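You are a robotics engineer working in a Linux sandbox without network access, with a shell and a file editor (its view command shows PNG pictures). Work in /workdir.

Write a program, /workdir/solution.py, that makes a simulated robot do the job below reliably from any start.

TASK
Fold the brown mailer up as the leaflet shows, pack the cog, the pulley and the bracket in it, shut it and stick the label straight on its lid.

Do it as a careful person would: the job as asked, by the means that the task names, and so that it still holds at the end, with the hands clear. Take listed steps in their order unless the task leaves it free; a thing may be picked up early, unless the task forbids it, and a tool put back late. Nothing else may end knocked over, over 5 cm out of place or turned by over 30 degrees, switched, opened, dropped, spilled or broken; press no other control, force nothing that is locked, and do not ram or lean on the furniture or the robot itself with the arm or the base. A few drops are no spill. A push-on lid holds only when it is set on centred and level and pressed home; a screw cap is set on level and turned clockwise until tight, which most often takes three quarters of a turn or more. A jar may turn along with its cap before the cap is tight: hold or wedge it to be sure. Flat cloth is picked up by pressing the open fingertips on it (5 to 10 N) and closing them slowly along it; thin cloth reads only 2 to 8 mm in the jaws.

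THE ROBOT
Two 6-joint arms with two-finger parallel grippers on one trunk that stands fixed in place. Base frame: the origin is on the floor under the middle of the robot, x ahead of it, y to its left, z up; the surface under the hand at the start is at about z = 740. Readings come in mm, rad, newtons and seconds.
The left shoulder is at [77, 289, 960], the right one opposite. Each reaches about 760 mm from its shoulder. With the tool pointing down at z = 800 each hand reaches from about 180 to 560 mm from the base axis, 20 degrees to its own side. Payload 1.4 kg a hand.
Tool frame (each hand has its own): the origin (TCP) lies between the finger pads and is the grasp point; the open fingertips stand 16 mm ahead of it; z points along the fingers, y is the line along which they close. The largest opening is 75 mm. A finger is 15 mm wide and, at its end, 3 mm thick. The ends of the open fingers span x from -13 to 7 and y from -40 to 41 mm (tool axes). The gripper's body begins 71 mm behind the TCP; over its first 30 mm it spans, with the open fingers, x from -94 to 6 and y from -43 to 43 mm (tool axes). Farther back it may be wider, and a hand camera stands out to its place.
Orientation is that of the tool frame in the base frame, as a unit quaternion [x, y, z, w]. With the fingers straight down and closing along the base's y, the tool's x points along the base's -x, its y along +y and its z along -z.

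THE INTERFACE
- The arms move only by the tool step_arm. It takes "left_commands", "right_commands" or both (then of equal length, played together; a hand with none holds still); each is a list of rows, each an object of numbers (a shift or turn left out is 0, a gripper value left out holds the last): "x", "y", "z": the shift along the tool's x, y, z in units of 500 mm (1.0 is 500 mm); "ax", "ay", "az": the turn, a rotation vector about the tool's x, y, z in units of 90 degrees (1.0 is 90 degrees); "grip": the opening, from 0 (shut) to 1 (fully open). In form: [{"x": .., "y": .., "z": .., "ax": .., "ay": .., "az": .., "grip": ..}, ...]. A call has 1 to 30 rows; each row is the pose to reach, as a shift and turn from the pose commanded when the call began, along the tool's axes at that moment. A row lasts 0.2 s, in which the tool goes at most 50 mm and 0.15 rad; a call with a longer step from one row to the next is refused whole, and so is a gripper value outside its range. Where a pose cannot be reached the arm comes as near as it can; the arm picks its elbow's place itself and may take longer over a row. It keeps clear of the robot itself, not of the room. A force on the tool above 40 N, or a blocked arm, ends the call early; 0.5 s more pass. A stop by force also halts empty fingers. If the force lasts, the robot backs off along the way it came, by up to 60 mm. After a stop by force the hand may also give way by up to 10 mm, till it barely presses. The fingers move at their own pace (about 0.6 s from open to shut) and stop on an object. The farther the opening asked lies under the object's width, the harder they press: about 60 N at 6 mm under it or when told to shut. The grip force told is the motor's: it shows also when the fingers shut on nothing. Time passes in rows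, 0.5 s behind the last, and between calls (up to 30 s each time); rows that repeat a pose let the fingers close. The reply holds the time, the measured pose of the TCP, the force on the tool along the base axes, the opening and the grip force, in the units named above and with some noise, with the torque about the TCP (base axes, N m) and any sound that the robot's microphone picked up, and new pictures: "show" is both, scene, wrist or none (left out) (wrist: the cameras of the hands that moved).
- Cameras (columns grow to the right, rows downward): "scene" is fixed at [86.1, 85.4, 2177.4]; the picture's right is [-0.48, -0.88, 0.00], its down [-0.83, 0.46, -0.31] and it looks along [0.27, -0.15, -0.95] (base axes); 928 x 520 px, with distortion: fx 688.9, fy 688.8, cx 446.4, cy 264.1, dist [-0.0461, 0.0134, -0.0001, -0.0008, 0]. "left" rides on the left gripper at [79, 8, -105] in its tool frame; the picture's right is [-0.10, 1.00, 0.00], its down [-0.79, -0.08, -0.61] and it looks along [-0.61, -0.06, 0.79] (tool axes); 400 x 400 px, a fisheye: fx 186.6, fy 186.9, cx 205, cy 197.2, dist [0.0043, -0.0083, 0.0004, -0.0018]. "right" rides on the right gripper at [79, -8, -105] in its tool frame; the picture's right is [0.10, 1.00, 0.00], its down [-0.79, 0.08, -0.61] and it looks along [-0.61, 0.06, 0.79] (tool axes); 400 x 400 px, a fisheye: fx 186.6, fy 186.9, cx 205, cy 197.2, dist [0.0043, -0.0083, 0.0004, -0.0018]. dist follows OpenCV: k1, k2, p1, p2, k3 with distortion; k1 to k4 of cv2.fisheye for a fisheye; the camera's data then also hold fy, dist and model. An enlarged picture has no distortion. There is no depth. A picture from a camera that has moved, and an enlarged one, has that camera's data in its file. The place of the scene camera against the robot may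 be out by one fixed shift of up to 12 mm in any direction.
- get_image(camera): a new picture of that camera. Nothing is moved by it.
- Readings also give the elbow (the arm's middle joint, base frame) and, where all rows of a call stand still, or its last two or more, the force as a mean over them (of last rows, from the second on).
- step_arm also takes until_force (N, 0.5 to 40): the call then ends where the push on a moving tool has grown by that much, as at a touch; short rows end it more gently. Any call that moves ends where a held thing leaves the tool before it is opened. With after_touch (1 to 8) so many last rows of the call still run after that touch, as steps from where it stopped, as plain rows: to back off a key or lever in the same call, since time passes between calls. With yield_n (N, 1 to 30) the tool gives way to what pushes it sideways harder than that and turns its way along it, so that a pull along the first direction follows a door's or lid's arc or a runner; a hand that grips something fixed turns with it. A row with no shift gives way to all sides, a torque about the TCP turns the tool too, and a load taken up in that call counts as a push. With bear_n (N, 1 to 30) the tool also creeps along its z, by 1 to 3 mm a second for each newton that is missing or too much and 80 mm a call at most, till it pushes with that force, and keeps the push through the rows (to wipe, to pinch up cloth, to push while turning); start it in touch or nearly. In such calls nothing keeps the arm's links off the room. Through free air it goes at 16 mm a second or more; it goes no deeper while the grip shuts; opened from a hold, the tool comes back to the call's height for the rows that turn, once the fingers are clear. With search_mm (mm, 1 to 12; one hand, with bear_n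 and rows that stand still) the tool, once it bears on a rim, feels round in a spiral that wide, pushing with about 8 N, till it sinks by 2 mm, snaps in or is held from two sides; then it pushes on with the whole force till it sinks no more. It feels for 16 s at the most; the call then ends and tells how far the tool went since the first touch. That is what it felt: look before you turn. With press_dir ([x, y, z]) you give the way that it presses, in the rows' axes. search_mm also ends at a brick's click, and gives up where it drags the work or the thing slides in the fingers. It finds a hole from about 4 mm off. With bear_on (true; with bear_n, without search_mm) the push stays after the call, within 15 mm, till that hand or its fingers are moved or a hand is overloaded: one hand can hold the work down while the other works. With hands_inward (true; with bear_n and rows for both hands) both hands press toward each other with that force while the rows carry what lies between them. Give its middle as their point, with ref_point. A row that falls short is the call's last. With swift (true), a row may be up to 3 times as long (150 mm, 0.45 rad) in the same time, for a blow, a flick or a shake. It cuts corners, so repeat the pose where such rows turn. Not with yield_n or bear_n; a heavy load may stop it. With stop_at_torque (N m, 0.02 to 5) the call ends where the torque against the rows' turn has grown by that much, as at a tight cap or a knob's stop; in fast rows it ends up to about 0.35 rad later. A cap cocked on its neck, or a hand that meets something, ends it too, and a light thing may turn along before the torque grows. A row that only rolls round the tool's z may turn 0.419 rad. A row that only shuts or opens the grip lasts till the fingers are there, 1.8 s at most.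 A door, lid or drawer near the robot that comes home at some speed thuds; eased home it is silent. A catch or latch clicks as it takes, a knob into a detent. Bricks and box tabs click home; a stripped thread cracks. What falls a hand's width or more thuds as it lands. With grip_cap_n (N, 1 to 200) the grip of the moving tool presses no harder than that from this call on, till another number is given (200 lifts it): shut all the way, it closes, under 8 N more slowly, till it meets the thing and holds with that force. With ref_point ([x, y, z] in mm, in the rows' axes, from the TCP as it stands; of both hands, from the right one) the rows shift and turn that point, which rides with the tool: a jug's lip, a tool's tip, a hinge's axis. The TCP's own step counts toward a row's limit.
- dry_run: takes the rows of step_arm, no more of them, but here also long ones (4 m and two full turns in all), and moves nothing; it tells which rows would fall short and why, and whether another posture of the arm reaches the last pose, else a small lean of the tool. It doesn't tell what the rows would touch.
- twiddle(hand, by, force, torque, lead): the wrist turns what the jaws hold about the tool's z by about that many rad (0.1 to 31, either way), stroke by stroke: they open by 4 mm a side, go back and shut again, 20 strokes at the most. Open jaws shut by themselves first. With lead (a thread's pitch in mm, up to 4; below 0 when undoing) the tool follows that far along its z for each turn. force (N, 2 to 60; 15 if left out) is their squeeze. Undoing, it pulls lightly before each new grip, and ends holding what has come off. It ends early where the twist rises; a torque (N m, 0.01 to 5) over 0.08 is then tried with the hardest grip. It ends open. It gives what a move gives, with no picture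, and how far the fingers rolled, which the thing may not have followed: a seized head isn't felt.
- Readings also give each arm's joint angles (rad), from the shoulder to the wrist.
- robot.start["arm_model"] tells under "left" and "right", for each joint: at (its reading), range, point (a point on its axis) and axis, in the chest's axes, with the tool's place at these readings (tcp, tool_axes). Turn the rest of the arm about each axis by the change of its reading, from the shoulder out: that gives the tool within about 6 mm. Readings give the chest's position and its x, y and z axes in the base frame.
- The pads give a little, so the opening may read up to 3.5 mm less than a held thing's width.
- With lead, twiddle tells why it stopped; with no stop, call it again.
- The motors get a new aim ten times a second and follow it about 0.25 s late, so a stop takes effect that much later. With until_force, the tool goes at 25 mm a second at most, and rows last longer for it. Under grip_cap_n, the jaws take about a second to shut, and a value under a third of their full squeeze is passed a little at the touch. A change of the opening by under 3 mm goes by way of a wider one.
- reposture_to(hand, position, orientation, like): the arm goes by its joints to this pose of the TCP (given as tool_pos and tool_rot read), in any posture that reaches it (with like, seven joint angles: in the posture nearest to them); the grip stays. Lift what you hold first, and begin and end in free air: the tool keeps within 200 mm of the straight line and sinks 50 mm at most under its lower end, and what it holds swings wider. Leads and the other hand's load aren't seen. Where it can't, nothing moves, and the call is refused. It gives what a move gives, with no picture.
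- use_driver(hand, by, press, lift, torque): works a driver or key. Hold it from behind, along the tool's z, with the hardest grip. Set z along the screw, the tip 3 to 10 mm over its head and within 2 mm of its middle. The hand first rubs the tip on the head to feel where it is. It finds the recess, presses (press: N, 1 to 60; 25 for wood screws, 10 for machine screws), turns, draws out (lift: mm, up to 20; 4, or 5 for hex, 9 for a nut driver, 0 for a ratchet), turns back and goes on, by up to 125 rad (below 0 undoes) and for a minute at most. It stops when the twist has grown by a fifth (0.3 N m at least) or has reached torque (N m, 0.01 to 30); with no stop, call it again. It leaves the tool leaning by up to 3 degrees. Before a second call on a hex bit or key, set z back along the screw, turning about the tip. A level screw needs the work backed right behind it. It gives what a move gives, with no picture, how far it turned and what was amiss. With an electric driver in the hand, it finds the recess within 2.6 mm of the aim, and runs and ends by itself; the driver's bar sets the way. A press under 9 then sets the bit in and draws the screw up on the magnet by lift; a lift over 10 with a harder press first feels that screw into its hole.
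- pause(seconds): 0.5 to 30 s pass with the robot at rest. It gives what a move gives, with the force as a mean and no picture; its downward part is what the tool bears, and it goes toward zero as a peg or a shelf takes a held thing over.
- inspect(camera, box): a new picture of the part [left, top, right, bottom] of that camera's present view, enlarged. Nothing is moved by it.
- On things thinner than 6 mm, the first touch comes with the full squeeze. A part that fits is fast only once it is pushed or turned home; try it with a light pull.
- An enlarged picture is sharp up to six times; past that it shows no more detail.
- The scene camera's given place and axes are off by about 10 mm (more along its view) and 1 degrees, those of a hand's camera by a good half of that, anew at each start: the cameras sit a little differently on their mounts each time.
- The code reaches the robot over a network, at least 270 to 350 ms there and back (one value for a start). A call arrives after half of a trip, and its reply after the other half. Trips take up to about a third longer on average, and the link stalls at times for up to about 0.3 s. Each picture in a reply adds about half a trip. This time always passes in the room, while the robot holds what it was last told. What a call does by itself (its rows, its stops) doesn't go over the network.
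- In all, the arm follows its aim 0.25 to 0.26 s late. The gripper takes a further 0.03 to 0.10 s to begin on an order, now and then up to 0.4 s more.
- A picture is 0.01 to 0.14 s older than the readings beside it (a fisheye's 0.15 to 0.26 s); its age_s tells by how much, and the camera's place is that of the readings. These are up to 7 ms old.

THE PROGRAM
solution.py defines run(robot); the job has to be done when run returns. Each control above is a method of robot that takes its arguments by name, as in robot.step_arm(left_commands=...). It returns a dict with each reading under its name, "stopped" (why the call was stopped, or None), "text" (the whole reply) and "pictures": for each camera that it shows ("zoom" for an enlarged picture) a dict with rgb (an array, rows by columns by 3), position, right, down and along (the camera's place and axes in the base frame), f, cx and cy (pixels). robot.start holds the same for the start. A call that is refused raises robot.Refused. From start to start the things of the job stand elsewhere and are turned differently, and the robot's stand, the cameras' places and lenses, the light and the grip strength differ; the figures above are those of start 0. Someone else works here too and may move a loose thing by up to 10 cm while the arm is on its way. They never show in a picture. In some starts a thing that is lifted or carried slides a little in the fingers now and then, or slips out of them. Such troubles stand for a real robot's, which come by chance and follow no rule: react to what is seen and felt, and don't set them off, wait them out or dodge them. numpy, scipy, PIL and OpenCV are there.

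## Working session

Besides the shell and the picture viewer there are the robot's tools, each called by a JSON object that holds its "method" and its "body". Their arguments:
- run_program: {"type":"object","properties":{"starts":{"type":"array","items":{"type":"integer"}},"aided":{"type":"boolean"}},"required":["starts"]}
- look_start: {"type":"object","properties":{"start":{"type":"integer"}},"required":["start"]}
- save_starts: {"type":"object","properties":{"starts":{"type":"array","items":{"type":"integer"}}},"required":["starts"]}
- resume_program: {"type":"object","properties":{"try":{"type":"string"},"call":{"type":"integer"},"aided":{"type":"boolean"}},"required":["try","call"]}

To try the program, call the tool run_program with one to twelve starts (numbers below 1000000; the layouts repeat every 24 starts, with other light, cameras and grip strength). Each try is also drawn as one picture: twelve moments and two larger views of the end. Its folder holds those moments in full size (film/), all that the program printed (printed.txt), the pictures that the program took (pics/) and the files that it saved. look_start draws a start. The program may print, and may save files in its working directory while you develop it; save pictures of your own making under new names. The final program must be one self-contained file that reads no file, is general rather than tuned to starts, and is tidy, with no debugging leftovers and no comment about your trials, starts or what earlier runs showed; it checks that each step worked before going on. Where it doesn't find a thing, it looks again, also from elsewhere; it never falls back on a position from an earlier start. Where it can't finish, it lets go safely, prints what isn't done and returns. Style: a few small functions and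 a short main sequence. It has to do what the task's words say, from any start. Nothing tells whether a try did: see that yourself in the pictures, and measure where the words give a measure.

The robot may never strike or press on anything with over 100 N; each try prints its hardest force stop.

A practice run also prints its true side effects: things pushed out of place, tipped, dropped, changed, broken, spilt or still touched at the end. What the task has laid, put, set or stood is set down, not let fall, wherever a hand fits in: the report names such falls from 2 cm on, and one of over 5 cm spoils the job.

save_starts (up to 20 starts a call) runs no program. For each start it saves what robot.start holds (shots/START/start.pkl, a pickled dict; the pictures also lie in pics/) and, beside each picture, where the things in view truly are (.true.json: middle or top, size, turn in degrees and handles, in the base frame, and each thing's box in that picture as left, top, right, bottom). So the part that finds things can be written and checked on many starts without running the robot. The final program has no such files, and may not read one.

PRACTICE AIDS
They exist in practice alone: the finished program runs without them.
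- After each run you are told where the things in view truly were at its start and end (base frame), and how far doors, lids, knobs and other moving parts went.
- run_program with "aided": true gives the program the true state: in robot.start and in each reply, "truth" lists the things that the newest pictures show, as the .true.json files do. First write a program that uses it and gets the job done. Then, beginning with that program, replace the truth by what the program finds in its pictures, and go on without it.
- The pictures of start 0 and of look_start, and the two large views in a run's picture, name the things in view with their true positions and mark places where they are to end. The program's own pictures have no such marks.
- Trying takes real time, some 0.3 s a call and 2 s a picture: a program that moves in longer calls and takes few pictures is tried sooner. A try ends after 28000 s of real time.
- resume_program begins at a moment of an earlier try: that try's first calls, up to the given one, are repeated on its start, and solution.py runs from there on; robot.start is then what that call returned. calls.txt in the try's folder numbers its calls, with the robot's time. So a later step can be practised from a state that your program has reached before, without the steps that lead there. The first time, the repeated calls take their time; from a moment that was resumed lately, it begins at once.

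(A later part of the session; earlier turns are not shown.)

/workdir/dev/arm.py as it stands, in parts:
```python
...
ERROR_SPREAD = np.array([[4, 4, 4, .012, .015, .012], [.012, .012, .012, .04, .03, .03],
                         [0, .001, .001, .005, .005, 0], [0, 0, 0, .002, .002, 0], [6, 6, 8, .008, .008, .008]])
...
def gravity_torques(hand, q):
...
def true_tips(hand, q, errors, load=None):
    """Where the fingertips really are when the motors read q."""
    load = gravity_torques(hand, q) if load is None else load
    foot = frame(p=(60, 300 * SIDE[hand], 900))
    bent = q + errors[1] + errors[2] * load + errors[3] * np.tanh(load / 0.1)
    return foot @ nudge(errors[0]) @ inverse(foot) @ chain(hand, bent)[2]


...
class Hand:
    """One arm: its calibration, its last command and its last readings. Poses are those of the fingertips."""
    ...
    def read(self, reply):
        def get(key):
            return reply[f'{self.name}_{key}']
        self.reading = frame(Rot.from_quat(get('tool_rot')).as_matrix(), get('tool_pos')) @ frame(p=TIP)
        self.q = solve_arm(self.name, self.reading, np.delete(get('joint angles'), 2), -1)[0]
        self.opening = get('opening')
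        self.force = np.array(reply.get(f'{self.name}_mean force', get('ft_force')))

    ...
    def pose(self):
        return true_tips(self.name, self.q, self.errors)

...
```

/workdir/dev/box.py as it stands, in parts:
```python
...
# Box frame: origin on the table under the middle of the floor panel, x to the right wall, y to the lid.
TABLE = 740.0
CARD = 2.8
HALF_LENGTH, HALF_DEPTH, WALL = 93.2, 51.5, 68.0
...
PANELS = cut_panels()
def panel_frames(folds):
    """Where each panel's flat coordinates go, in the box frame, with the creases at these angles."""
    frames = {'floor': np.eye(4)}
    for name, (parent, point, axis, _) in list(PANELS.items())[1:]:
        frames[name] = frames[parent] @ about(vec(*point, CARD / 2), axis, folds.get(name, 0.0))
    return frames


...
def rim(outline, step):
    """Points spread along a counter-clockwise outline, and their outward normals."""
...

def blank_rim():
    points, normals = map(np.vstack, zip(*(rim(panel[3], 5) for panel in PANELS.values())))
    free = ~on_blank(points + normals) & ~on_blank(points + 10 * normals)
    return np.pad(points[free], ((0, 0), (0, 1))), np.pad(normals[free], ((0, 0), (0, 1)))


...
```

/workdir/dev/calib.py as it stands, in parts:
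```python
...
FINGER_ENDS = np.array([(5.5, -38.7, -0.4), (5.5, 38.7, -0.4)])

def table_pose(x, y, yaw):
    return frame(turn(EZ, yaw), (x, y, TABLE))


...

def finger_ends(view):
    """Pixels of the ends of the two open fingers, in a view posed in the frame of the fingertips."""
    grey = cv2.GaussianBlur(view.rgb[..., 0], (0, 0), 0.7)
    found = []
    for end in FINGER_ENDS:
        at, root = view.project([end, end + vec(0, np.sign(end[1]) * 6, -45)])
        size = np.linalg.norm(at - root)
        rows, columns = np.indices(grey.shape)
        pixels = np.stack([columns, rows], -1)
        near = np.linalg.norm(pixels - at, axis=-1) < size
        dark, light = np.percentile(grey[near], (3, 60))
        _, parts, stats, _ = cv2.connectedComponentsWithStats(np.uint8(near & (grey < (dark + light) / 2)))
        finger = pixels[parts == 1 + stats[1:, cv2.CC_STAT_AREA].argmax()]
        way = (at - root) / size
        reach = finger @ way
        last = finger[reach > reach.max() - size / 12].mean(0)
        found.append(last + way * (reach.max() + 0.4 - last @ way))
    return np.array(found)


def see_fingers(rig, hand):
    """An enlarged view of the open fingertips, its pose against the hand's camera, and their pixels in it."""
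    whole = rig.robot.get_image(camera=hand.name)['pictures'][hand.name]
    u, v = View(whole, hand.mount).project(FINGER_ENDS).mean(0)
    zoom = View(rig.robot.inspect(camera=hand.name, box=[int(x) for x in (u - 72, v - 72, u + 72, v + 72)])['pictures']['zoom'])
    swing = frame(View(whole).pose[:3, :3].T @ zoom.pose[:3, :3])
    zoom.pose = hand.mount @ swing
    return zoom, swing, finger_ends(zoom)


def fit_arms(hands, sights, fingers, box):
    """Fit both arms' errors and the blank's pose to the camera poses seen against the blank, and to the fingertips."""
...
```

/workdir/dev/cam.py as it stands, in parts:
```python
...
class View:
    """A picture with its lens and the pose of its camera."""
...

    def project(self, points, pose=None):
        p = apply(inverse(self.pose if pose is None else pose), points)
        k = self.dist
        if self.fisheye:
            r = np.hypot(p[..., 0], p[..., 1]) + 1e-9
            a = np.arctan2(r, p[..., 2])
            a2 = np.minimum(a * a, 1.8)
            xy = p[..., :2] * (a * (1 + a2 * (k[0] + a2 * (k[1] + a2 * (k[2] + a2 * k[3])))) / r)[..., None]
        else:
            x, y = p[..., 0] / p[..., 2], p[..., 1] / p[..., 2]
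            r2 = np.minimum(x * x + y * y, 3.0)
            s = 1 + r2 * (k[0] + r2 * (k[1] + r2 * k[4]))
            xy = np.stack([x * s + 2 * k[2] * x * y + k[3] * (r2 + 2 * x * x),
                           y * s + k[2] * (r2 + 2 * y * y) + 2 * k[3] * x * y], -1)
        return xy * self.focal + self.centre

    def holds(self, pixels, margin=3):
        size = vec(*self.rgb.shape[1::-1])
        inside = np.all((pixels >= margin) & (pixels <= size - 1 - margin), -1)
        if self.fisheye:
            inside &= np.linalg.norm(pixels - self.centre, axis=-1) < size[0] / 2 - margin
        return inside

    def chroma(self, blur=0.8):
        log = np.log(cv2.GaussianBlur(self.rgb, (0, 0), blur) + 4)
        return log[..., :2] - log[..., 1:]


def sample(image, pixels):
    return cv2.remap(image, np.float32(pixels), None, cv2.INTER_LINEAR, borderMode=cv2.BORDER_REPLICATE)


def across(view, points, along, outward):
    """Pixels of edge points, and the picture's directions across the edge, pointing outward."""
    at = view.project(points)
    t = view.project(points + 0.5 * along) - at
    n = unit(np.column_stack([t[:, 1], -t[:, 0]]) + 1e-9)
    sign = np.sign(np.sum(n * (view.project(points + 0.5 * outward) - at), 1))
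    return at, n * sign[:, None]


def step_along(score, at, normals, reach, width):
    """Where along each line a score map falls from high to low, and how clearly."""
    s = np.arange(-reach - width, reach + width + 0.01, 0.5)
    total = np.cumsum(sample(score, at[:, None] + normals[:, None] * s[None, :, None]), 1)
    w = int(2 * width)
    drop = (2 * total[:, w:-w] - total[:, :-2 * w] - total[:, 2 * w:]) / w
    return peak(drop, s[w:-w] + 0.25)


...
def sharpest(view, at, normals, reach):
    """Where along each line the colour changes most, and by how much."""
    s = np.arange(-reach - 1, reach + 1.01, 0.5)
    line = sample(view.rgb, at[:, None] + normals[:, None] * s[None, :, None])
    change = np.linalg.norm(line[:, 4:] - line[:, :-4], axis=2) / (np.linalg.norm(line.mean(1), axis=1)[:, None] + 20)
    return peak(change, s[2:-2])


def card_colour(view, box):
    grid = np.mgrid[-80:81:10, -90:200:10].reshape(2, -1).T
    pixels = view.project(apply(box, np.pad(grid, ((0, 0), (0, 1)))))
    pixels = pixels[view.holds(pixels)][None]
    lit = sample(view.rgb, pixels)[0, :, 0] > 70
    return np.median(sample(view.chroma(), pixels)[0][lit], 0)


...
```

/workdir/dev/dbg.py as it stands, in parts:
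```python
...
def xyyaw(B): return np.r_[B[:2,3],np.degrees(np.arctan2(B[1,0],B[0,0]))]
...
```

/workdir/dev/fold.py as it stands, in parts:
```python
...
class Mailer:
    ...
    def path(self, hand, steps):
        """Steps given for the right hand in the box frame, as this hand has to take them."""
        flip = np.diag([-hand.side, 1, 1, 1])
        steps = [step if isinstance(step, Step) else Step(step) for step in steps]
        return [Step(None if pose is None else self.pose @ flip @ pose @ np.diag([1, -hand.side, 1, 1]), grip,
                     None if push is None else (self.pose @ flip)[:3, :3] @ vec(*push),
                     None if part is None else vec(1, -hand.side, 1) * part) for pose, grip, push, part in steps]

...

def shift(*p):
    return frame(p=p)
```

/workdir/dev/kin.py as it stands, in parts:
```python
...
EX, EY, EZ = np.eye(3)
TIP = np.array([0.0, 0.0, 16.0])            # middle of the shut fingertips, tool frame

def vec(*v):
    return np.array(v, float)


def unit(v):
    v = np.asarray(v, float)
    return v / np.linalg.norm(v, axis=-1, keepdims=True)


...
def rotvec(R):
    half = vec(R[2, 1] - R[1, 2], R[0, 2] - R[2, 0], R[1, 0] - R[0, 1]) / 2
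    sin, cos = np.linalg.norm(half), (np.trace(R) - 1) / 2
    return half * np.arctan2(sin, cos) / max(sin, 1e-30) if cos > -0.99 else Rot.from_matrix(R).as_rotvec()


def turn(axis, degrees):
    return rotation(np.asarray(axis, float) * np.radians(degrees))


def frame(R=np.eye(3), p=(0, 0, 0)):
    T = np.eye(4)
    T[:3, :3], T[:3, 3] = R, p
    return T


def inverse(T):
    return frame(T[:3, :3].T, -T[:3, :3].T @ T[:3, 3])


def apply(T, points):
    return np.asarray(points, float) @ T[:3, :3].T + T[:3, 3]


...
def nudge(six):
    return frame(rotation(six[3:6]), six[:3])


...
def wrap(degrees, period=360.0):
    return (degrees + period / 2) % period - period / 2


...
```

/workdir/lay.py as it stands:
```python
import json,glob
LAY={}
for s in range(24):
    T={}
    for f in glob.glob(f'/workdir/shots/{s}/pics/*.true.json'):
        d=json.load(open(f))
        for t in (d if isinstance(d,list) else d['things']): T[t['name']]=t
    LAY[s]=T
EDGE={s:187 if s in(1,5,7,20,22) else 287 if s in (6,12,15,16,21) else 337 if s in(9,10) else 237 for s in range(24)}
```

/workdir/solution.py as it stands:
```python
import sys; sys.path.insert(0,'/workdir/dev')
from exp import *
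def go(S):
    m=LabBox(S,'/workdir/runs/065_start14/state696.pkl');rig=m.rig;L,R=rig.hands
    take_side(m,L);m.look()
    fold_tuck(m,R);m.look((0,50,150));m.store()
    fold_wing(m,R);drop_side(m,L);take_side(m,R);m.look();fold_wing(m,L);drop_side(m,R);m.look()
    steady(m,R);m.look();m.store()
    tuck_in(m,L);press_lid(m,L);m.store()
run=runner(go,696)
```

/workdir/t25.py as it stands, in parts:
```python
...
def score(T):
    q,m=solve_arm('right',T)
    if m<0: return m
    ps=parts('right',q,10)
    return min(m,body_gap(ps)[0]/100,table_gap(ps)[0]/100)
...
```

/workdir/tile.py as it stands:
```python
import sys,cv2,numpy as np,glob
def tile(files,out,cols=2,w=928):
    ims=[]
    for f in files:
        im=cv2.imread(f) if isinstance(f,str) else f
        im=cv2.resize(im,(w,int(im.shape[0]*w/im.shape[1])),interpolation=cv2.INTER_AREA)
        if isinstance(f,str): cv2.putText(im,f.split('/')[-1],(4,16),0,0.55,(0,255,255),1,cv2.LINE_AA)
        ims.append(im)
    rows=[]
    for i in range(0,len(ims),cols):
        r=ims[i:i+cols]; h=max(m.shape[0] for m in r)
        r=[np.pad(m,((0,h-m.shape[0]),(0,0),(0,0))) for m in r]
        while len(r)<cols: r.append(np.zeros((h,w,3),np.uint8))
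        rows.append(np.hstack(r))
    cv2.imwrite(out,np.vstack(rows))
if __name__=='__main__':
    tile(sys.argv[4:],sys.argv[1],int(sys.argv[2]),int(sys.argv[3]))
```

```bash
cd /workdir; python tile.py v/a.png 4 330 $(ls runs/064_start14/pics/*zoom.png | sort -V | tail -6 | head -4); python -c "
from lay import *
for s in range(24): print([LAY[s][k]['size'] for k in('cog','pulley','bracket')],[LAY[s][k]['tilt'] for k in('cog','pulley','bracket')])" | sort | uniq -c
```

```text
     24 [[43.0, 43.0, 16.0], [38.0, 36.0, 16.0], [44.0, 32.0, 16.0]] [0, 0, 0]
```

View /workdir/v/a.png

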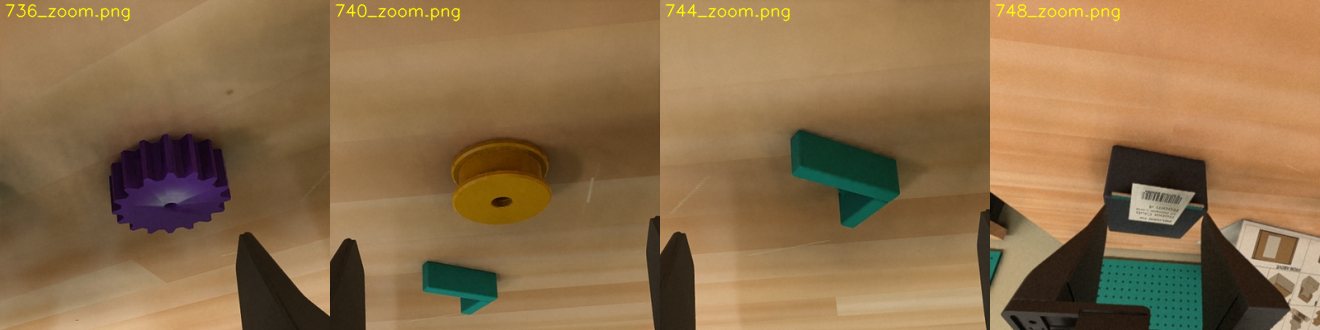

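```bash
cd /workdir; cp -r dev dev_c6; python - <<'E'
s=open('dev/box.py').read()
a=s.index('def blank_rim')
s=s[:a]+'''def raised(points, z=0.0):
    return np.column_stack([points, np.full(len(points), z)])


RIMS = {name: [raised(points) for points in rim(panel[3], 5)] for name, panel in PANELS.items()}


def faces_of(folds):
    """Both faces of every panel, as polygons in the box frame."""
    return [apply(T, raised(PANELS[name][3], z)) for name, T in panel_frames(folds).items() for z in (0, CARD)]
'''
open('dev/box.py','w').write(s)
s=open('dev/cam.py').read()
a=s.index('def card_colour')
s=s[:a]+'''def paint(polygons, shape):
    mask = np.zeros(shape, np.uint8)
    for polygon in polygons:
        cv2.fillPoly(mask, [np.int32(np.clip(polygon, -1e4, 1e4) * 16)], 1, shift=4)
    return mask


def card_map(view, pose):
    """1 where the picture shows card, -1 where it shows the table's wood, 0 elsewhere. Both are to be seen round pose."""
    red, yellow = np.moveaxis(view.chroma(), -1, 0)
    hue, warmth = red - 0.6 * yellow, red + yellow
    ring = raised([(330 * np.cos(a), 330 * np.sin(a)) for a in np.arange(0, 6.28, 0.1)])
    near = (paint([view.project(apply(pose, ring))], hue.shape) > 0) & (warmth > 0.25) & (view.rgb[..., 0] > 70)
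    if near.sum() < 200:
        return np.zeros_like(hue)
    usual = np.median(warmth[near])
    warm = (warmth > 0.62 * usual) & (np.abs(hue - np.median(hue[near])) < 0.22) & (view.rgb[..., 0] > 30)
    card, wood = np.percentile(hue[near & warm], (3, 90))
    for _ in range(4):
        low = hue < (card + wood) / 2
        card, wood = np.median(hue[near & warm & low]), np.median(hue[near & warm & ~low])
    return np.float32(np.clip(((card + wood) / 2 - hue) / (0.3 * (wood - card)), -1, 1) * warm)


def outline_in(view, card, pose, folds, reach):
    """The mailer's outline against the table: for each point its panel, its place on the flat blank, the pixel where
    it shows within reach of where it should, and the direction across the edge there."""
    frames = [pose @ T for T in panel_frames(folds).values()]
    rims = [(i, points + z * EZ, outward) for i, (points, outward) in enumerate(RIMS.values()) for z in (0, CARD)]
    shown = [across(view, apply(frames[i], points), np.cross(EZ, outward) @ frames[i][:3, :3].T) for i, points, outward in rims]
    polygons = [at for at, _ in shown] if view.fisheye else [view.project(apply(pose, face)) for face in faces_of(folds)]
    mask = np.float32(paint(polygons, card.shape))
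    panels = np.concatenate([np.full(len(points), i) for i, points, _ in rims] * 2)
    points, at = np.vstack([points for _, points, _ in rims] * 2), np.vstack([at for at, _ in shown] * 2)
    normals = np.vstack([sign * n for sign in (1, -1) for _, n in shown])
    beyond = sample(mask, at[:, None] + normals[:, None] * np.linspace(1.7, reach + 4, 8)[None, :, None])
    offset, clear = step_along(card, at, normals, reach, max(3, reach // 2))
    found = at + normals * offset[:, None]
    if reach <= 4:
        offset, change = sharpest(view, found, normals, 1.5)
        found = found + normals * (offset * (change > 0))[:, None]
    good = (beyond.max(1) < 0.5) & (clear > 1.15) & view.holds(found, 6)
    return panels[good], points[good], found[good], normals[good]


def outline_errors(view, outline, pose, folds):
    panels, points, found, normals = outline
    frames = np.array(list(panel_frames(folds).values()))[panels]
    points = np.einsum('nij,nj->ni', frames[:, :3, :3], points) + frames[:, :3, 3]
    return np.sum((view.project(apply(pose, points)) - found) * normals, 1)


def fit_outline(view, card, state, x, reaches):
    """Adjust x, which counts in standard deviations, till the mailer's state(x), its pose and folds, fits the picture.
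    Also tells how many points of its outline then agree."""
    for reach in reaches:
        outline = outline_in(view, card, *state(x), reach)
        if not len(outline[0]):
            return x, 0
        def errors(x):
            e = outline_errors(view, outline, *state(x)) / (reach / 6)
            return np.r_[np.sign(e) * np.sqrt(np.log1p(e * e)), x]
        x = least_squares(errors, x, max_nfev=6).x
    return x, np.sum(np.abs(outline_errors(view, outline, *state(x))) < reach / 2.5)


def place_camera(view, blank, reaches=(24, 16, 12, 8, 6, 4, 3, 3)):
    """Move the view's camera till the flat blank at this pose fits the picture. Tells how many points agree."""
    def state(x):
        return view.pose @ inverse(nudge(x * vec(12, 12, 12, .08, .08, .08))) @ inverse(view.pose) @ blank, {}
    x, agree = fit_outline(view, card_map(view, blank), state, np.zeros(6), reaches)
    view.pose = blank @ inverse(state(x)[0]) @ view.pose
    return agree


class Chart:
    """A picture laid on a square patch of a plane."""

    def __init__(self, view, plane, radius, cell):
        self.plane, self.cell, self.middle = plane, cell, int(radius / cell)
        ticks = np.arange(-self.middle, self.middle + 1) * cell
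        self.points = apply(plane, np.stack(np.meshgrid(ticks, ticks, 0), -1)[:, :, 0])
        self.pixels = view.project(self.points)
        self.seen = view.holds(self.pixels)
        self.eye = apply(inverse(plane), view.pose[:3, 3])

    def of(self, image):
        return sample(np.float32(image), self.pixels) * self.seen

    def cells(self, points):
        rays = apply(inverse(self.plane), points) - self.eye
        return (self.eye - rays * self.eye[2] / rays[..., 2:])[..., :2] / self.cell + self.middle

    def cover(self, faces, pose):
        return paint([self.cells(apply(pose, face)) for face in faces], self.seen.shape)

    def match(self, score, faces, pose, yaws, pull=0.0):
        """Turn a body by one of these angles and shift it along the plane to where it covers the best score.
        Gives that pose and the mean score. Each mm and degree away from the given pose costs pull."""
        best = (-np.inf, pose)
        for yaw in yaws:
            turned = pose @ frame(turn(EZ, yaw))
            polygons = [self.cells(apply(turned, face)) for face in faces]
            corner = np.floor(np.vstack(polygons).min(0))
            stencil = paint([p - corner for p in polygons], np.int32(np.vstack(polygons).max(0) - corner + 2)[::-1])
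            pad = max(stencil.shape) // 2
            means = cv2.matchTemplate(np.pad(score, pad), np.float32(stencil / stencil.sum()), cv2.TM_CCORR)
            shifts = (np.dstack(np.indices(means.shape)[::-1]) - pad - corner) * self.cell
            means = means - pull * (np.linalg.norm(shifts, axis=-1) + abs(yaw))
            if means.max() > best[0]:
                best = means.max(), frame(p=self.plane[:3, :2] @ shifts.reshape(-1, 2)[means.argmax()]) @ turned
        return best[::-1]
'''
a=s.index('def across');b=s.index('def step_along')
s=s[:a]+'''def across(view, points, along):
    """Pixels of points on an edge, and the picture's directions across it."""
    at = view.project(points)
    t = view.project(points + 0.5 * along) - at
    return at, unit(np.column_stack([t[:, 1], -t[:, 0]]) + 1e-9)


'''+s[b:]
s=s.replace("def project(self, points, pose=None):","def project(self, points):").replace("inverse(self.pose if pose is None else pose)","inverse(self.pose)")
open('dev/cam.py','w').write(s)
E
cat > t28.py <<'E'
import sys,time; sys.path.insert(0,'/workdir/dev')
from exp import *
from lay import *
ims=[]
for s in range(24):
    d=pickle.load(open(f'shots/{s}/start.pkl','rb'));v=View(d['pictures']['scene']);T=LAY[s];m=T['brown mailer'];B=table_pose(*m['centre'][:2],m['yaw'])
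    t=time.time();P=table_pose(480,0,0);card=card_map(v,P);c=Chart(v,P,500,5)
    P,q=c.match(c.of(card),faces_of({}),P,range(0,360,4))
    st=lambda x:(P@frame(turn(EZ,3*x[2]),(8*x[0],8*x[1],0)),{})
    x,n=fit_outline(v,card,st,np.zeros(3),(8,6,4,3))
    print(s,round(q,2),n,wrap(xyyaw(st(x)[0])-xyyaw(B)),round(time.time()-t,1),end=' | ' if s%3<2 else '\n')
    ims.append(cv2.applyColorMap(np.uint8(c.of(card).T[::-1,::-1]*127+128),cv2.COLORMAP_JET))
cv2.imwrite('v/a.png',np.vstack([np.hstack(ims[i:i+8]) for i in (0,8,16)]))
E
python t28.py
```

```text
0 0.6 197 [21.01 -1.88 -0.05] 0.5 | 1 0.67 321 [ -7.46 -12.4    0.11] 0.4 | 2 0.9 384 [  8.76 -21.21  -0.34] 0.4
3 0.71 338 [-13.26  -6.92   1.13] 0.4 | 4 0.63 394 [ 5.55 -3.03 -0.82] 0.4 | 5 0.68 302 [ -0.5  -12.16  -0.32] 0.4
6 0.82 417 [-18.38  12.72  -0.52] 0.4 | 7 0.76 314 [14.04 13.48 -0.64] 0.4 | 8 0.62 489 [20.4   7.73 -0.42] 0.4
9 0.84 345 [ -4.01 -11.64   0.47] 0.4 | 10 0.62 392 [-23.15   9.18   0.02] 0.4 | 11 0.87 481 [ -6.67 -10.22   0.64] 0.4
12 0.83 237 [-12.68 -16.76  -0.57] 0.4 | 13 0.62 219 [-14.65 -18.41  -0.23] 0.4 | 14 0.79 303 [-37.23  14.61  -1.79] 0.4
15 0.85 359 [ 4.38 39.36  0.59] 0.4 | 16 0.83 358 [24.3  17.21 -1.86] 0.4 | 17 0.6 456 [ 8.59 31.65 -0.22] 0.4
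18 0.61 218 [ 7.73  9.81 -0.76] 0.4 | 19 0.93 296 [  6.68 -14.37  -0.38] 0.4 | 20 0.77 425 [ 4.31  2.2  -0.84] 0.4
21 0.83 377 [ 24.19 -11.43  -0.39] 0.4 | 22 0.84 463 [-13.18 -23.97   0.66] 0.4 | 23 0.68 318 [ 28.26 -13.82   0.11] 0.4
```

View /workdir/v/a.png

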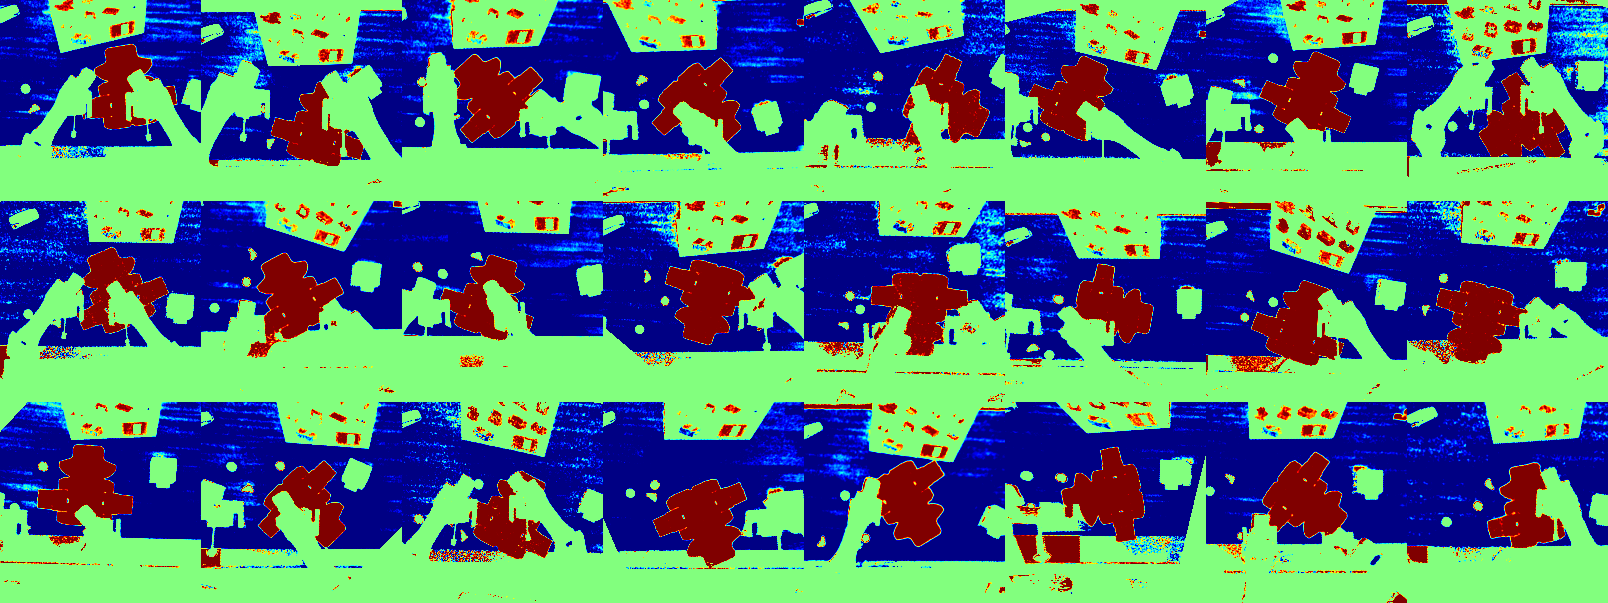

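```bash
cd /workdir; python - <<'E'
s=open('dev/cam.py').read()
a=s.index('def card_map');b=s.index('def outline_in')
s=s[:a]+'''def card_map(view, pose):
    """1 where the picture shows card, -1 where it shows the table's wood, 0 elsewhere. Both are to be seen round pose."""
    red, yellow = np.moveaxis(view.chroma(), -1, 0)
    hue, warmth, chart = red - 0.6 * yellow, red + yellow, Chart(view, pose, 280, 3)
    near = (chart.of(warmth) > 0.25) & (chart.of(view.rgb[..., 0]) > 70)
    if near.sum() < 200:
        return np.zeros_like(hue)
    hues = chart.of(hue)[near]
    card, wood = np.percentile(hues, (4, 90))
    for _ in range(4):
        card, wood = np.median(hues[hues < (card + wood) / 2]), np.median(hues[hues >= (card + wood) / 2])
    excess = (card + wood) / 2 - hue
    warm = (warmth > 0.62 * np.median(chart.of(warmth)[near])) & (np.abs(excess) < 0.2) & (view.rgb[..., 0] > 30)
    return np.float32(np.clip(excess / (0.3 * (wood - card)), -1, 1) * warm)


'''+s[b:]
a=s.index('def place_camera');b=s.index('class Chart')
chart=s[b:]
s=s[:a]+'''def place_camera(view, blank):
    """Move the view's camera till the flat blank at this pose fits the picture. Tells how many points agree."""
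    def state(x):
        return view.pose @ nudge(x * vec(12, 12, 12, .08, .08, .08)) @ inverse(view.pose) @ rough, {}
    card, chart = card_map(view, blank), Chart(view, blank, 380, 5)
    rough = chart.match(chart.of(card), faces_of({}), blank, range(-9, 10, 3))[0]
    x, agree = fit_outline(view, card, state, np.zeros(6), (24, 16, 12, 8, 6, 4, 3, 3))
    view.pose = blank @ inverse(state(x)[0]) @ view.pose
    return agree
'''
s=s.replace('def card_map',chart+'\n\ndef card_map')
open('dev/cam.py','w').write(s)
E
cat > t29.py <<'E'
import sys,time; sys.path.insert(0,'/workdir/dev')
from exp import *
from lay import *
from multiprocessing import Pool
def go(s):
    out=pickle.load(open(f'runs/006_start{s}/out.pkl','rb'));start=out[1][1];m=LAY[s]['brown mailer'];B=table_pose(*m['centre'][:2],m['yaw'])
    hands={h:Hand(h,start) for h in HANDS};sights={h:[] for h in HANDS};t=time.time();N=[]
    B0=shift(25,-25,0)@B
    for h,r in out:
        if h in HANDS:
            H=hands[h];H.read(r);v=View(r['pictures'][h],H.camera);n=place_camera(v,B0);N.append(int(n));sights[h].append((H.q,inverse(B0)@v.pose,n))
    print(s,N,time.time()-t);pickle.dump((hands,sights,B),open(f'dev/sights{s}.pkl','wb'))
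Pool(2).map(go,(14,23))
c=pickle.load(open('dev/cal14.pkl','rb'));print(type(c),[type(x) for x in c])
E
python t29.py; grep -l fit_arms t*.py runs/*/solution.py
```

```text
<class 'tuple'> [<class 'list'>, <class 'numpy.ndarray'>, <class 'numpy.ndarray'>]
t10.py
```

```bash
cd /workdir; cat > t30.py <<'E'
import sys,time,copy; sys.path.insert(0,'/workdir/dev')
from exp import *
for s in (14,23):
    hands,sights,B=pickle.load(open(f'dev/sights{s}.pkl','rb'));print([int(x[2]) for h in HANDS for x in sights[h]])
    out=pickle.load(open(f'runs/006_start{s}/out.pkl','rb'));H=list(hands.values());fingers={}
    for i,(k,r) in enumerate(out):
        if k=='zoom':
            h=hands[out[i-1][0]];whole=out[i-1][1]['pictures'][h.name];zoom=View(r['pictures']['zoom']);swing=frame(View(whole).pose[:3,:3].T@zoom.pose[:3,:3])
    old=pickle.load(open(f'dev/cal{s}.pkl','rb'))
    for h in H:
        r=[r for k,r in out if k==h.name][0];v=View(r['pictures'][h.name],h.mount);fingers[h]=(v,np.eye(4),finger_ends(v))
    ref=None
    for k in (30,12,8,5):
        t=time.time();Bf,res=fit_arms(H,{h:[x[:2] for x in sights[h.name] if x[2]>60][:k] for h in H},fingers,B)
        tips=np.array([(inverse(Bf)@true_tips(h.name,x[0],h.errors))[:3,3] for h in H for x in sights[h.name]])
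        if ref is None: ref=tips
        print(s,k,xyyaw(Bf),'res',np.sqrt(np.mean(res**2)).round(2),np.abs(res).max().round(1),'tips',np.sqrt(np.mean((tips-ref)**2,0)),np.abs(tips-ref).max(0),round(time.time()-t,1))
    o=np.array([(inverse(old[1])@true_tips(h.name,x[0],(oh.errors if hasattr(oh,'errors') else oh)))[:3,3] for h,oh in zip(H,old[0]) for x in sights[h.name]]);print('old',(o-ref)[:30].mean(0),(o-ref)[30:].mean(0),(o-ref).std(0))
E
python t30.py
```

```text
[302, 297, 310, 333, 402, 100, 343, 294, 364, 169, 277, 424, 336, 232, 386, 295, 276, 365, 217, 366, 392, 240, 324, 342, 330, 292, 198, 312, 279, 325, 339, 360, 259, 234, 341, 187, 297, 239, 144, 224, 338, 236, 218, 236, 255, 315, 193, 179, 149, 258, 278, 200, 346, 186, 248, 361, 275, 411, 359, 376]Traceback (most recent call last):
  File "/workdir/t30.py", line 14, in <module>
    t=time.time();Bf,res=fit_arms(H,{h:[x[:2] for x in sights[h.name] if x[2]>60][:k] for h in H},fingers,B)
                         ~~~~~~~~^^^^^^^^^^^^^^^^^^^^^^^^^^^^^^^^^^^^^^^^^^^^^^^^^^^^^^^^^^^^^^^^^^^^^^^^^^^
  File "/workdir/dev/calib.py", line 73, in fit_arms
    fit = least_squares(residuals, np.zeros(3 + len(hands) * size), loss='soft_l1', f_scale=2, max_nfev=15)
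    return func(*args, **kwargs)
    vector_fun = VectorFunction(
        fun_wrapped,
    ...<6 lines>...
        workers=workers
    )
    self._update_fun()
    ~~~~~~~~~~~~~~~~^^
    self.f = self.fun_wrapped(xp_copy(self.x))
             ~~~~~~~~~~~~~~~~^^^^^^^^^^^^^^^^^
    return np.atleast_1d(self.fun(x))
                         ~~~~~~~~^^^
    return self.f(x, *self.args, **self.kwargs)
           ~~~~~~^^^^^^^^^^^^^^^^^^^^^^^^^^^^^^
  File "/workdir/dev/calib.py", line 70, in residuals
    out.append((view.project(FINGER_ENDS, mount @ swing) - pixels).ravel() / view.focal[0] / 0.002)
                ~~~~~~~~~~~~^^^^^^^^^^^^^^^^^^^^^^^^^^^^
TypeError: View.project() takes 2 positional arguments but 3 were given
```

```bash
cd /workdir; python - <<'E'
s=open('dev/calib.py').read()
s=s.replace("            out.append((view.project(FINGER_ENDS, mount @ swing) - pixels)","            view.pose = mount @ swing\n            out.append((view.project(FINGER_ENDS) - pixels)")
open('dev/calib.py','w').write(s)
E
python t30.py | cut -c1-300
```

```text
[302, 297, 310, 333, 402, 100, 343, 294, 364, 169, 277, 424, 336, 232, 386, 295, 276, 365, 217, 366, 392, 240, 324, 342, 330, 292, 198, 312, 279, 325, 339, 360, 259, 234, 341, 187, 297, 239, 144, 224, 338, 236, 218, 236, 255, 315, 193, 179, 149, 258, 278, 200, 346, 186, 248, 361, 275, 411, 359, 376]
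14 30 [ 348.01   31.32 -108.36] res 6.07 96.1 tips [0. 0. 0.] [0. 0. 0.] 2.4
14 12 [ 347.95   32.37 -108.26] res 8.94 92.1 tips [0.48 0.7  1.01] [1.32 1.71 1.76] 1.4
14 8 [ 348.66   31.63 -108.4 ] res 9.99 86.6 tips [1.02 1.59 2.96] [2.29 3.87 5.49] 1.1
14 5 [ 351.27   30.31 -108.53] res 10.3 74.1 tips [2.72 3.34 6.62] [ 7.53  8.01 12.21] 0.7
old [378.2   84.2  740.82] [332.54 -12.42 740.43] [ 91.67 127.47   0.38]
[324, 275, 288, 127, 292, 335, 434, 374, 440, 466, 310, 342, 412, 267, 232, 412, 387, 258, 279, 302, 294, 228, 148, 266, 257, 245, 123, 207, 284, 388, 306, 439, 263, 444, 366, 442, 289, 195, 204, 356, 401, 439, 197, 437, 452, 402, 295, 281, 427, 354, 396, 291, 379, 416, 471, 367, 161, 473, 429, 468]
23 30 [ 367.45 -122.21  -79.63] res 6.64 125.5 tips [0. 0. 0.] [0. 0. 0.] 3.5
23 12 [ 367.48 -121.42  -79.52] res 9.63 117.9 tips [0.69 1.05 2.3 ] [1.97 2.42 3.97] 1.4
23 8 [ 367.8  -120.84  -79.48] res 11.41 115.7 tips [0.99 1.08 3.36] [2.71 2.48 5.78] 1.0
23 5 [ 367.08 -118.02  -79.43] res 13.84 113.2 tips [1.79 1.31 4.89] [3.89 2.37 8.55] 0.7
old [401.35 -70.51 741.8 ] [ 347.69 -116.64  740.63] [86.97 81.32  0.8 ]
```

```bash
cd /workdir; cat t10.py | head -40; cat > t31.py <<'E'
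import sys,time,copy; sys.path.insert(0,'/workdir/dev')
from exp import *
ims=[]
for s in (14,23):
    hands,sights,B=pickle.load(open(f'dev/sights{s}.pkl','rb'))
    out=pickle.load(open(f'runs/006_start{s}/out.pkl','rb'))
    for h in hands.values():
        r=[r for k,r in out if k==h.name][0];v=View(r['pictures'][h.name],h.mount);f=finger_ends(v)
        im=cv2.resize(v.rgb[...,::-1].astype(np.uint8),None,fx=2,fy=2,interpolation=cv2.INTER_CUBIC)
        for p in f: cv2.circle(im,np.int32(p*2+.5),3,(0,255,0))
        for p in v.project(FINGER_ENDS): cv2.circle(im,np.int32(p*2+.5),3,(0,0,255))
        ims.append(im[250:550,230:590])
cv2.imwrite('v/a.png',np.hstack(ims))
E
python t31.py
```

```text
import sys; sys.path.insert(0,'/workdir/dev')
from dbg import *
from calib import *
import time
for run in ('006_start14','006_start23'):
  B,D=pickle.load(open(f'runs/{run}/fit.pkl','rb'))
  out=pickle.load(open(f'runs/{run}/out.pkl','rb'))
  hands=[Hand(h,out[1][1]) for h in HANDS];S={h:[] for h in hands};Fg={}
  for hand in hands:
    px=[]
    for h,r,P0,P,e in D:
        if h!=hand.name: continue
        hand.read(r)
        if len(e[0])>95: S[hand].append((hand.q,inverse(B)@P))
        if hand.opening>70: v=View(r['pictures'][h],hand.mount);px.append(finger_ends(v))
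    print(np.median(px,0).ravel(),np.median(np.abs(px-np.median(px,0)),0).ravel())
    Fg[hand]=(v,np.eye(4),np.median(px,0))
  t0=time.time();B2,r=fit_arms(hands,S,Fg,B);print(time.time()-t0,xyyaw(B),xyyaw(B2),r.std(),r[-4:],r[6*len(S[hands[0]]):][:4])
  for h in hands: print(h.errors[4,:3])
  sc=View(out[0][1]['pictures']['scene']);P0=sc.pose;e=place_camera(sc,B2);print(len(e[0]),edge_errors(sc,sc.pose,B2,e).std(),sc.pose[:3,3]-P0[:3,3])
  pickle.dump(([h.errors for h in hands],B2@inverse(B),sc.pose),open(f'dev/cal{run[-2:]}.pkl','wb'))
```

View /workdir/v/a.png

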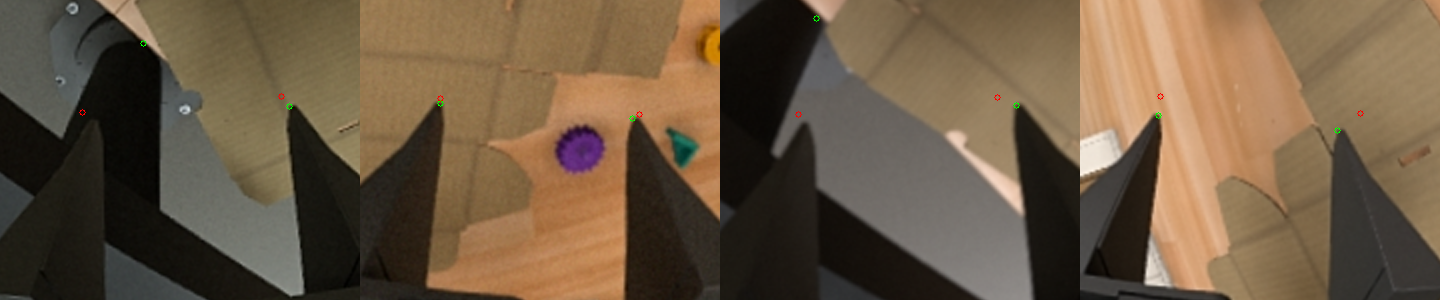

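```bash
cd /workdir; python - <<'E'
s=open('dev/calib.py').read()
a=s.index('def table_pose');b=s.index('def finger_ends')
s=s[:a]+s[b:]
a=s.index('def see_fingers')
s=s[:a]+'''def fit_arms(sights, blank):
    """Fit the arms' errors to what their cameras saw: (motor angles, the view posed against the blank, the pixels of
    the fingertips) for each picture. Gives the blank's pose as the arms have it."""
    size = ERROR_SPREAD.size
    loads = {hand: [gravity_torques(hand.name, q) for q, _, _ in seen] for hand, seen in sights.items()}
    fingers = {hand: np.median([pixels for _, _, pixels in seen], 0) for hand, seen in sights.items()}
    known = {}

    def tips_for(hand, errors):
        key = (hand.name, errors[:4].tobytes())
        if key not in known:
            known[key] = [true_tips(hand.name, q, errors, load) for (q, _, _), load in zip(sights[hand], loads[hand])]
        return known[key]

    def unpack(x):
        return blank @ planar(*x[:3]) @ inverse(blank), x[3:].reshape(-1, *ERROR_SPREAD.shape) * ERROR_SPREAD

    def residuals(x):
        moved, all_errors = unpack(x)
        out = [x[3:]]
        for hand, errors in zip(sights, all_errors):
            unmount = inverse(hand.mount @ nudge(errors[4]))
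            for tips, (_, view, _) in zip(tips_for(hand, errors), sights[hand]):
                gap = inverse(tips) @ moved @ view.pose @ unmount
                out += [gap[:3, 3] / 0.7, rotvec(gap[:3, :3]) / 0.003]
            out.append((view.project(apply(view.pose @ unmount, FINGER_ENDS)) - fingers[hand]).ravel() / 0.3)
        return np.concatenate(out)

    fit = least_squares(residuals, np.zeros(3 + len(sights) * size), loss='soft_l1', f_scale=2, max_nfev=15)
    fit_arms.res = fit.fun[2 * size:]  #D
    moved, all_errors = unpack(fit.x)
    for hand, errors in zip(sights, all_errors):
        hand.errors = errors
    return moved @ blank
'''
s=s.replace('''def finger_ends(view):
    """Pixels of the ends of the two open fingers, in a view posed in the frame of the fingertips."""''','''def finger_ends(view, tips):
    """Pixels of the ends of the two open fingers."""''').replace("view.project([end, end + vec(0, np.sign(end[1]) * 6, -45)])","view.project(apply(tips, [end, end + vec(0, np.sign(end[1]) * 6, -45)]))")
open('dev/calib.py','w').write(s)
s=open('dev/kin.py').read()
s=s.replace('def inverse(T):','''def shift(*p):
    return frame(p=p)


def planar(x, y, yaw, z=0.0):
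    return frame(turn(EZ, yaw), (x, y, z))


def table_pose(x, y, yaw=0.0):
    return planar(x, y, yaw, TABLE)


def yaw_of(T):
    return np.degrees(np.arctan2(T[1, 0], T[0, 0]))


def inverse(T):''').replace("TIP = np","TABLE = 740.0\nTIP = np")
open('dev/kin.py','w').write(s)
s=open('dev/box.py').read();open('dev/box.py','w').write(s.replace('TABLE = 740.0\n',''))
s=open('dev/fold.py').read();open('dev/fold.py','w').write(s[:s.index('\n\ndef shift')])
E
cat > t30.py <<'E'
import sys,time,copy; sys.path.insert(0,'/workdir/dev')
from exp import *
for s in (14,23):
    hands,sights,B=pickle.load(open(f'dev/sights{s}.pkl','rb'))
    out=pickle.load(open(f'runs/006_start{s}/out.pkl','rb'));H=list(hands.values());S={h:[] for h in H}
    old=pickle.load(open(f'dev/cal{s}.pkl','rb'))
    for h in H:
        for r,x in zip([r for k,r in out if k==h.name],sights[h.name]):
            v=View(r['pictures'][h.name],h.mount)
            if r[h.name+'_opening']>70: f=finger_ends(v,np.eye(4))
            v.pose=B@x[1];S[h].append((x[0],v,f))
    ref=np.array([(inverse(old[1]@B)@true_tips(h.name,x[0],e))[:3,3] for h,e in zip(H,old[0]) for x in sights[h.name]])
    for k in (slice(30),slice(12),slice(12,24),slice(6),slice(6,12),slice(4)):
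        t=time.time();Bf=fit_arms({h:S[h][k] for h in H},B);res=fit_arms.res
        tips=np.array([(inverse(Bf)@true_tips(h.name,x[0],h.errors))[:3,3] for h in H for x in sights[h.name]])
        print(s,k,xyyaw(Bf),'res',np.sqrt(np.mean(res**2)).round(2),np.abs(res).max().round(1),'tips',np.sqrt(np.mean((tips-ref)**2,0)),np.abs(tips-ref).max(0),round(time.time()-t,1))
E
python t30.py
```

```text
14 slice(None, 30, None) [ 348.3    31.   -108.39] res 1.05 6.3 tips [0.55 0.78 0.35] [1.2  1.67 1.04] 2.2
14 slice(None, 12, None) [ 348.41   31.73 -108.29] res 1.09 3.7 tips [0.44 0.88 0.52] [1.48 2.33 1.  ] 1.2
14 slice(12, 24, None) [ 348.47   30.46 -108.45] res 1.05 6.4 tips [0.8  0.73 0.42] [1.7  1.82 0.69] 1.4
14 slice(None, 6, None) [ 350.44   30.   -108.29] res 0.8 2.1 tips [1.27 0.97 1.48] [2.33 2.34 2.62] 0.8
14 slice(6, 12, None) [ 349.07   32.62 -108.22] res 1.04 3.6 tips [1.15 1.06 0.68] [2.78 2.75 1.69] 0.6
14 slice(None, 4, None) [ 350.57   29.74 -108.19] res 3.51 18.6 tips [ 2.92  4.66 13.64] [ 8.35 11.33 21.82] 0.5
23 slice(None, 30, None) [ 367.81 -123.01  -79.7 ] res 1.1 5.2 tips [0.53 0.38 0.62] [0.86 0.83 0.98] 2.7
23 slice(None, 12, None) [ 365.45 -121.56  -79.68] res 1.13 4.6 tips [0.53 0.48 0.77] [1.05 1.15 1.47] 1.3
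23 slice(12, 24, None) [ 367.43 -124.1   -79.74] res 1.09 5.2 tips [0.7  0.56 0.81] [1.36 1.16 1.27] 1.2
23 slice(None, 6, None) [ 368.64 -122.88  -79.85] res 1.06 4.1 tips [0.61 1.02 1.46] [1.34 2.04 2.6 ] 0.7
23 slice(6, 12, None) [ 367.75 -122.27  -79.49] res 1.08 4.1 tips [0.89 0.64 1.03] [2.28 1.32 2.1 ] 0.8
23 slice(None, 4, None) [ 365.59 -118.71  -79.21] res 7.43 54.4 tips [1.69 2.39 5.19] [4.45 4.33 9.68] 0.5
```

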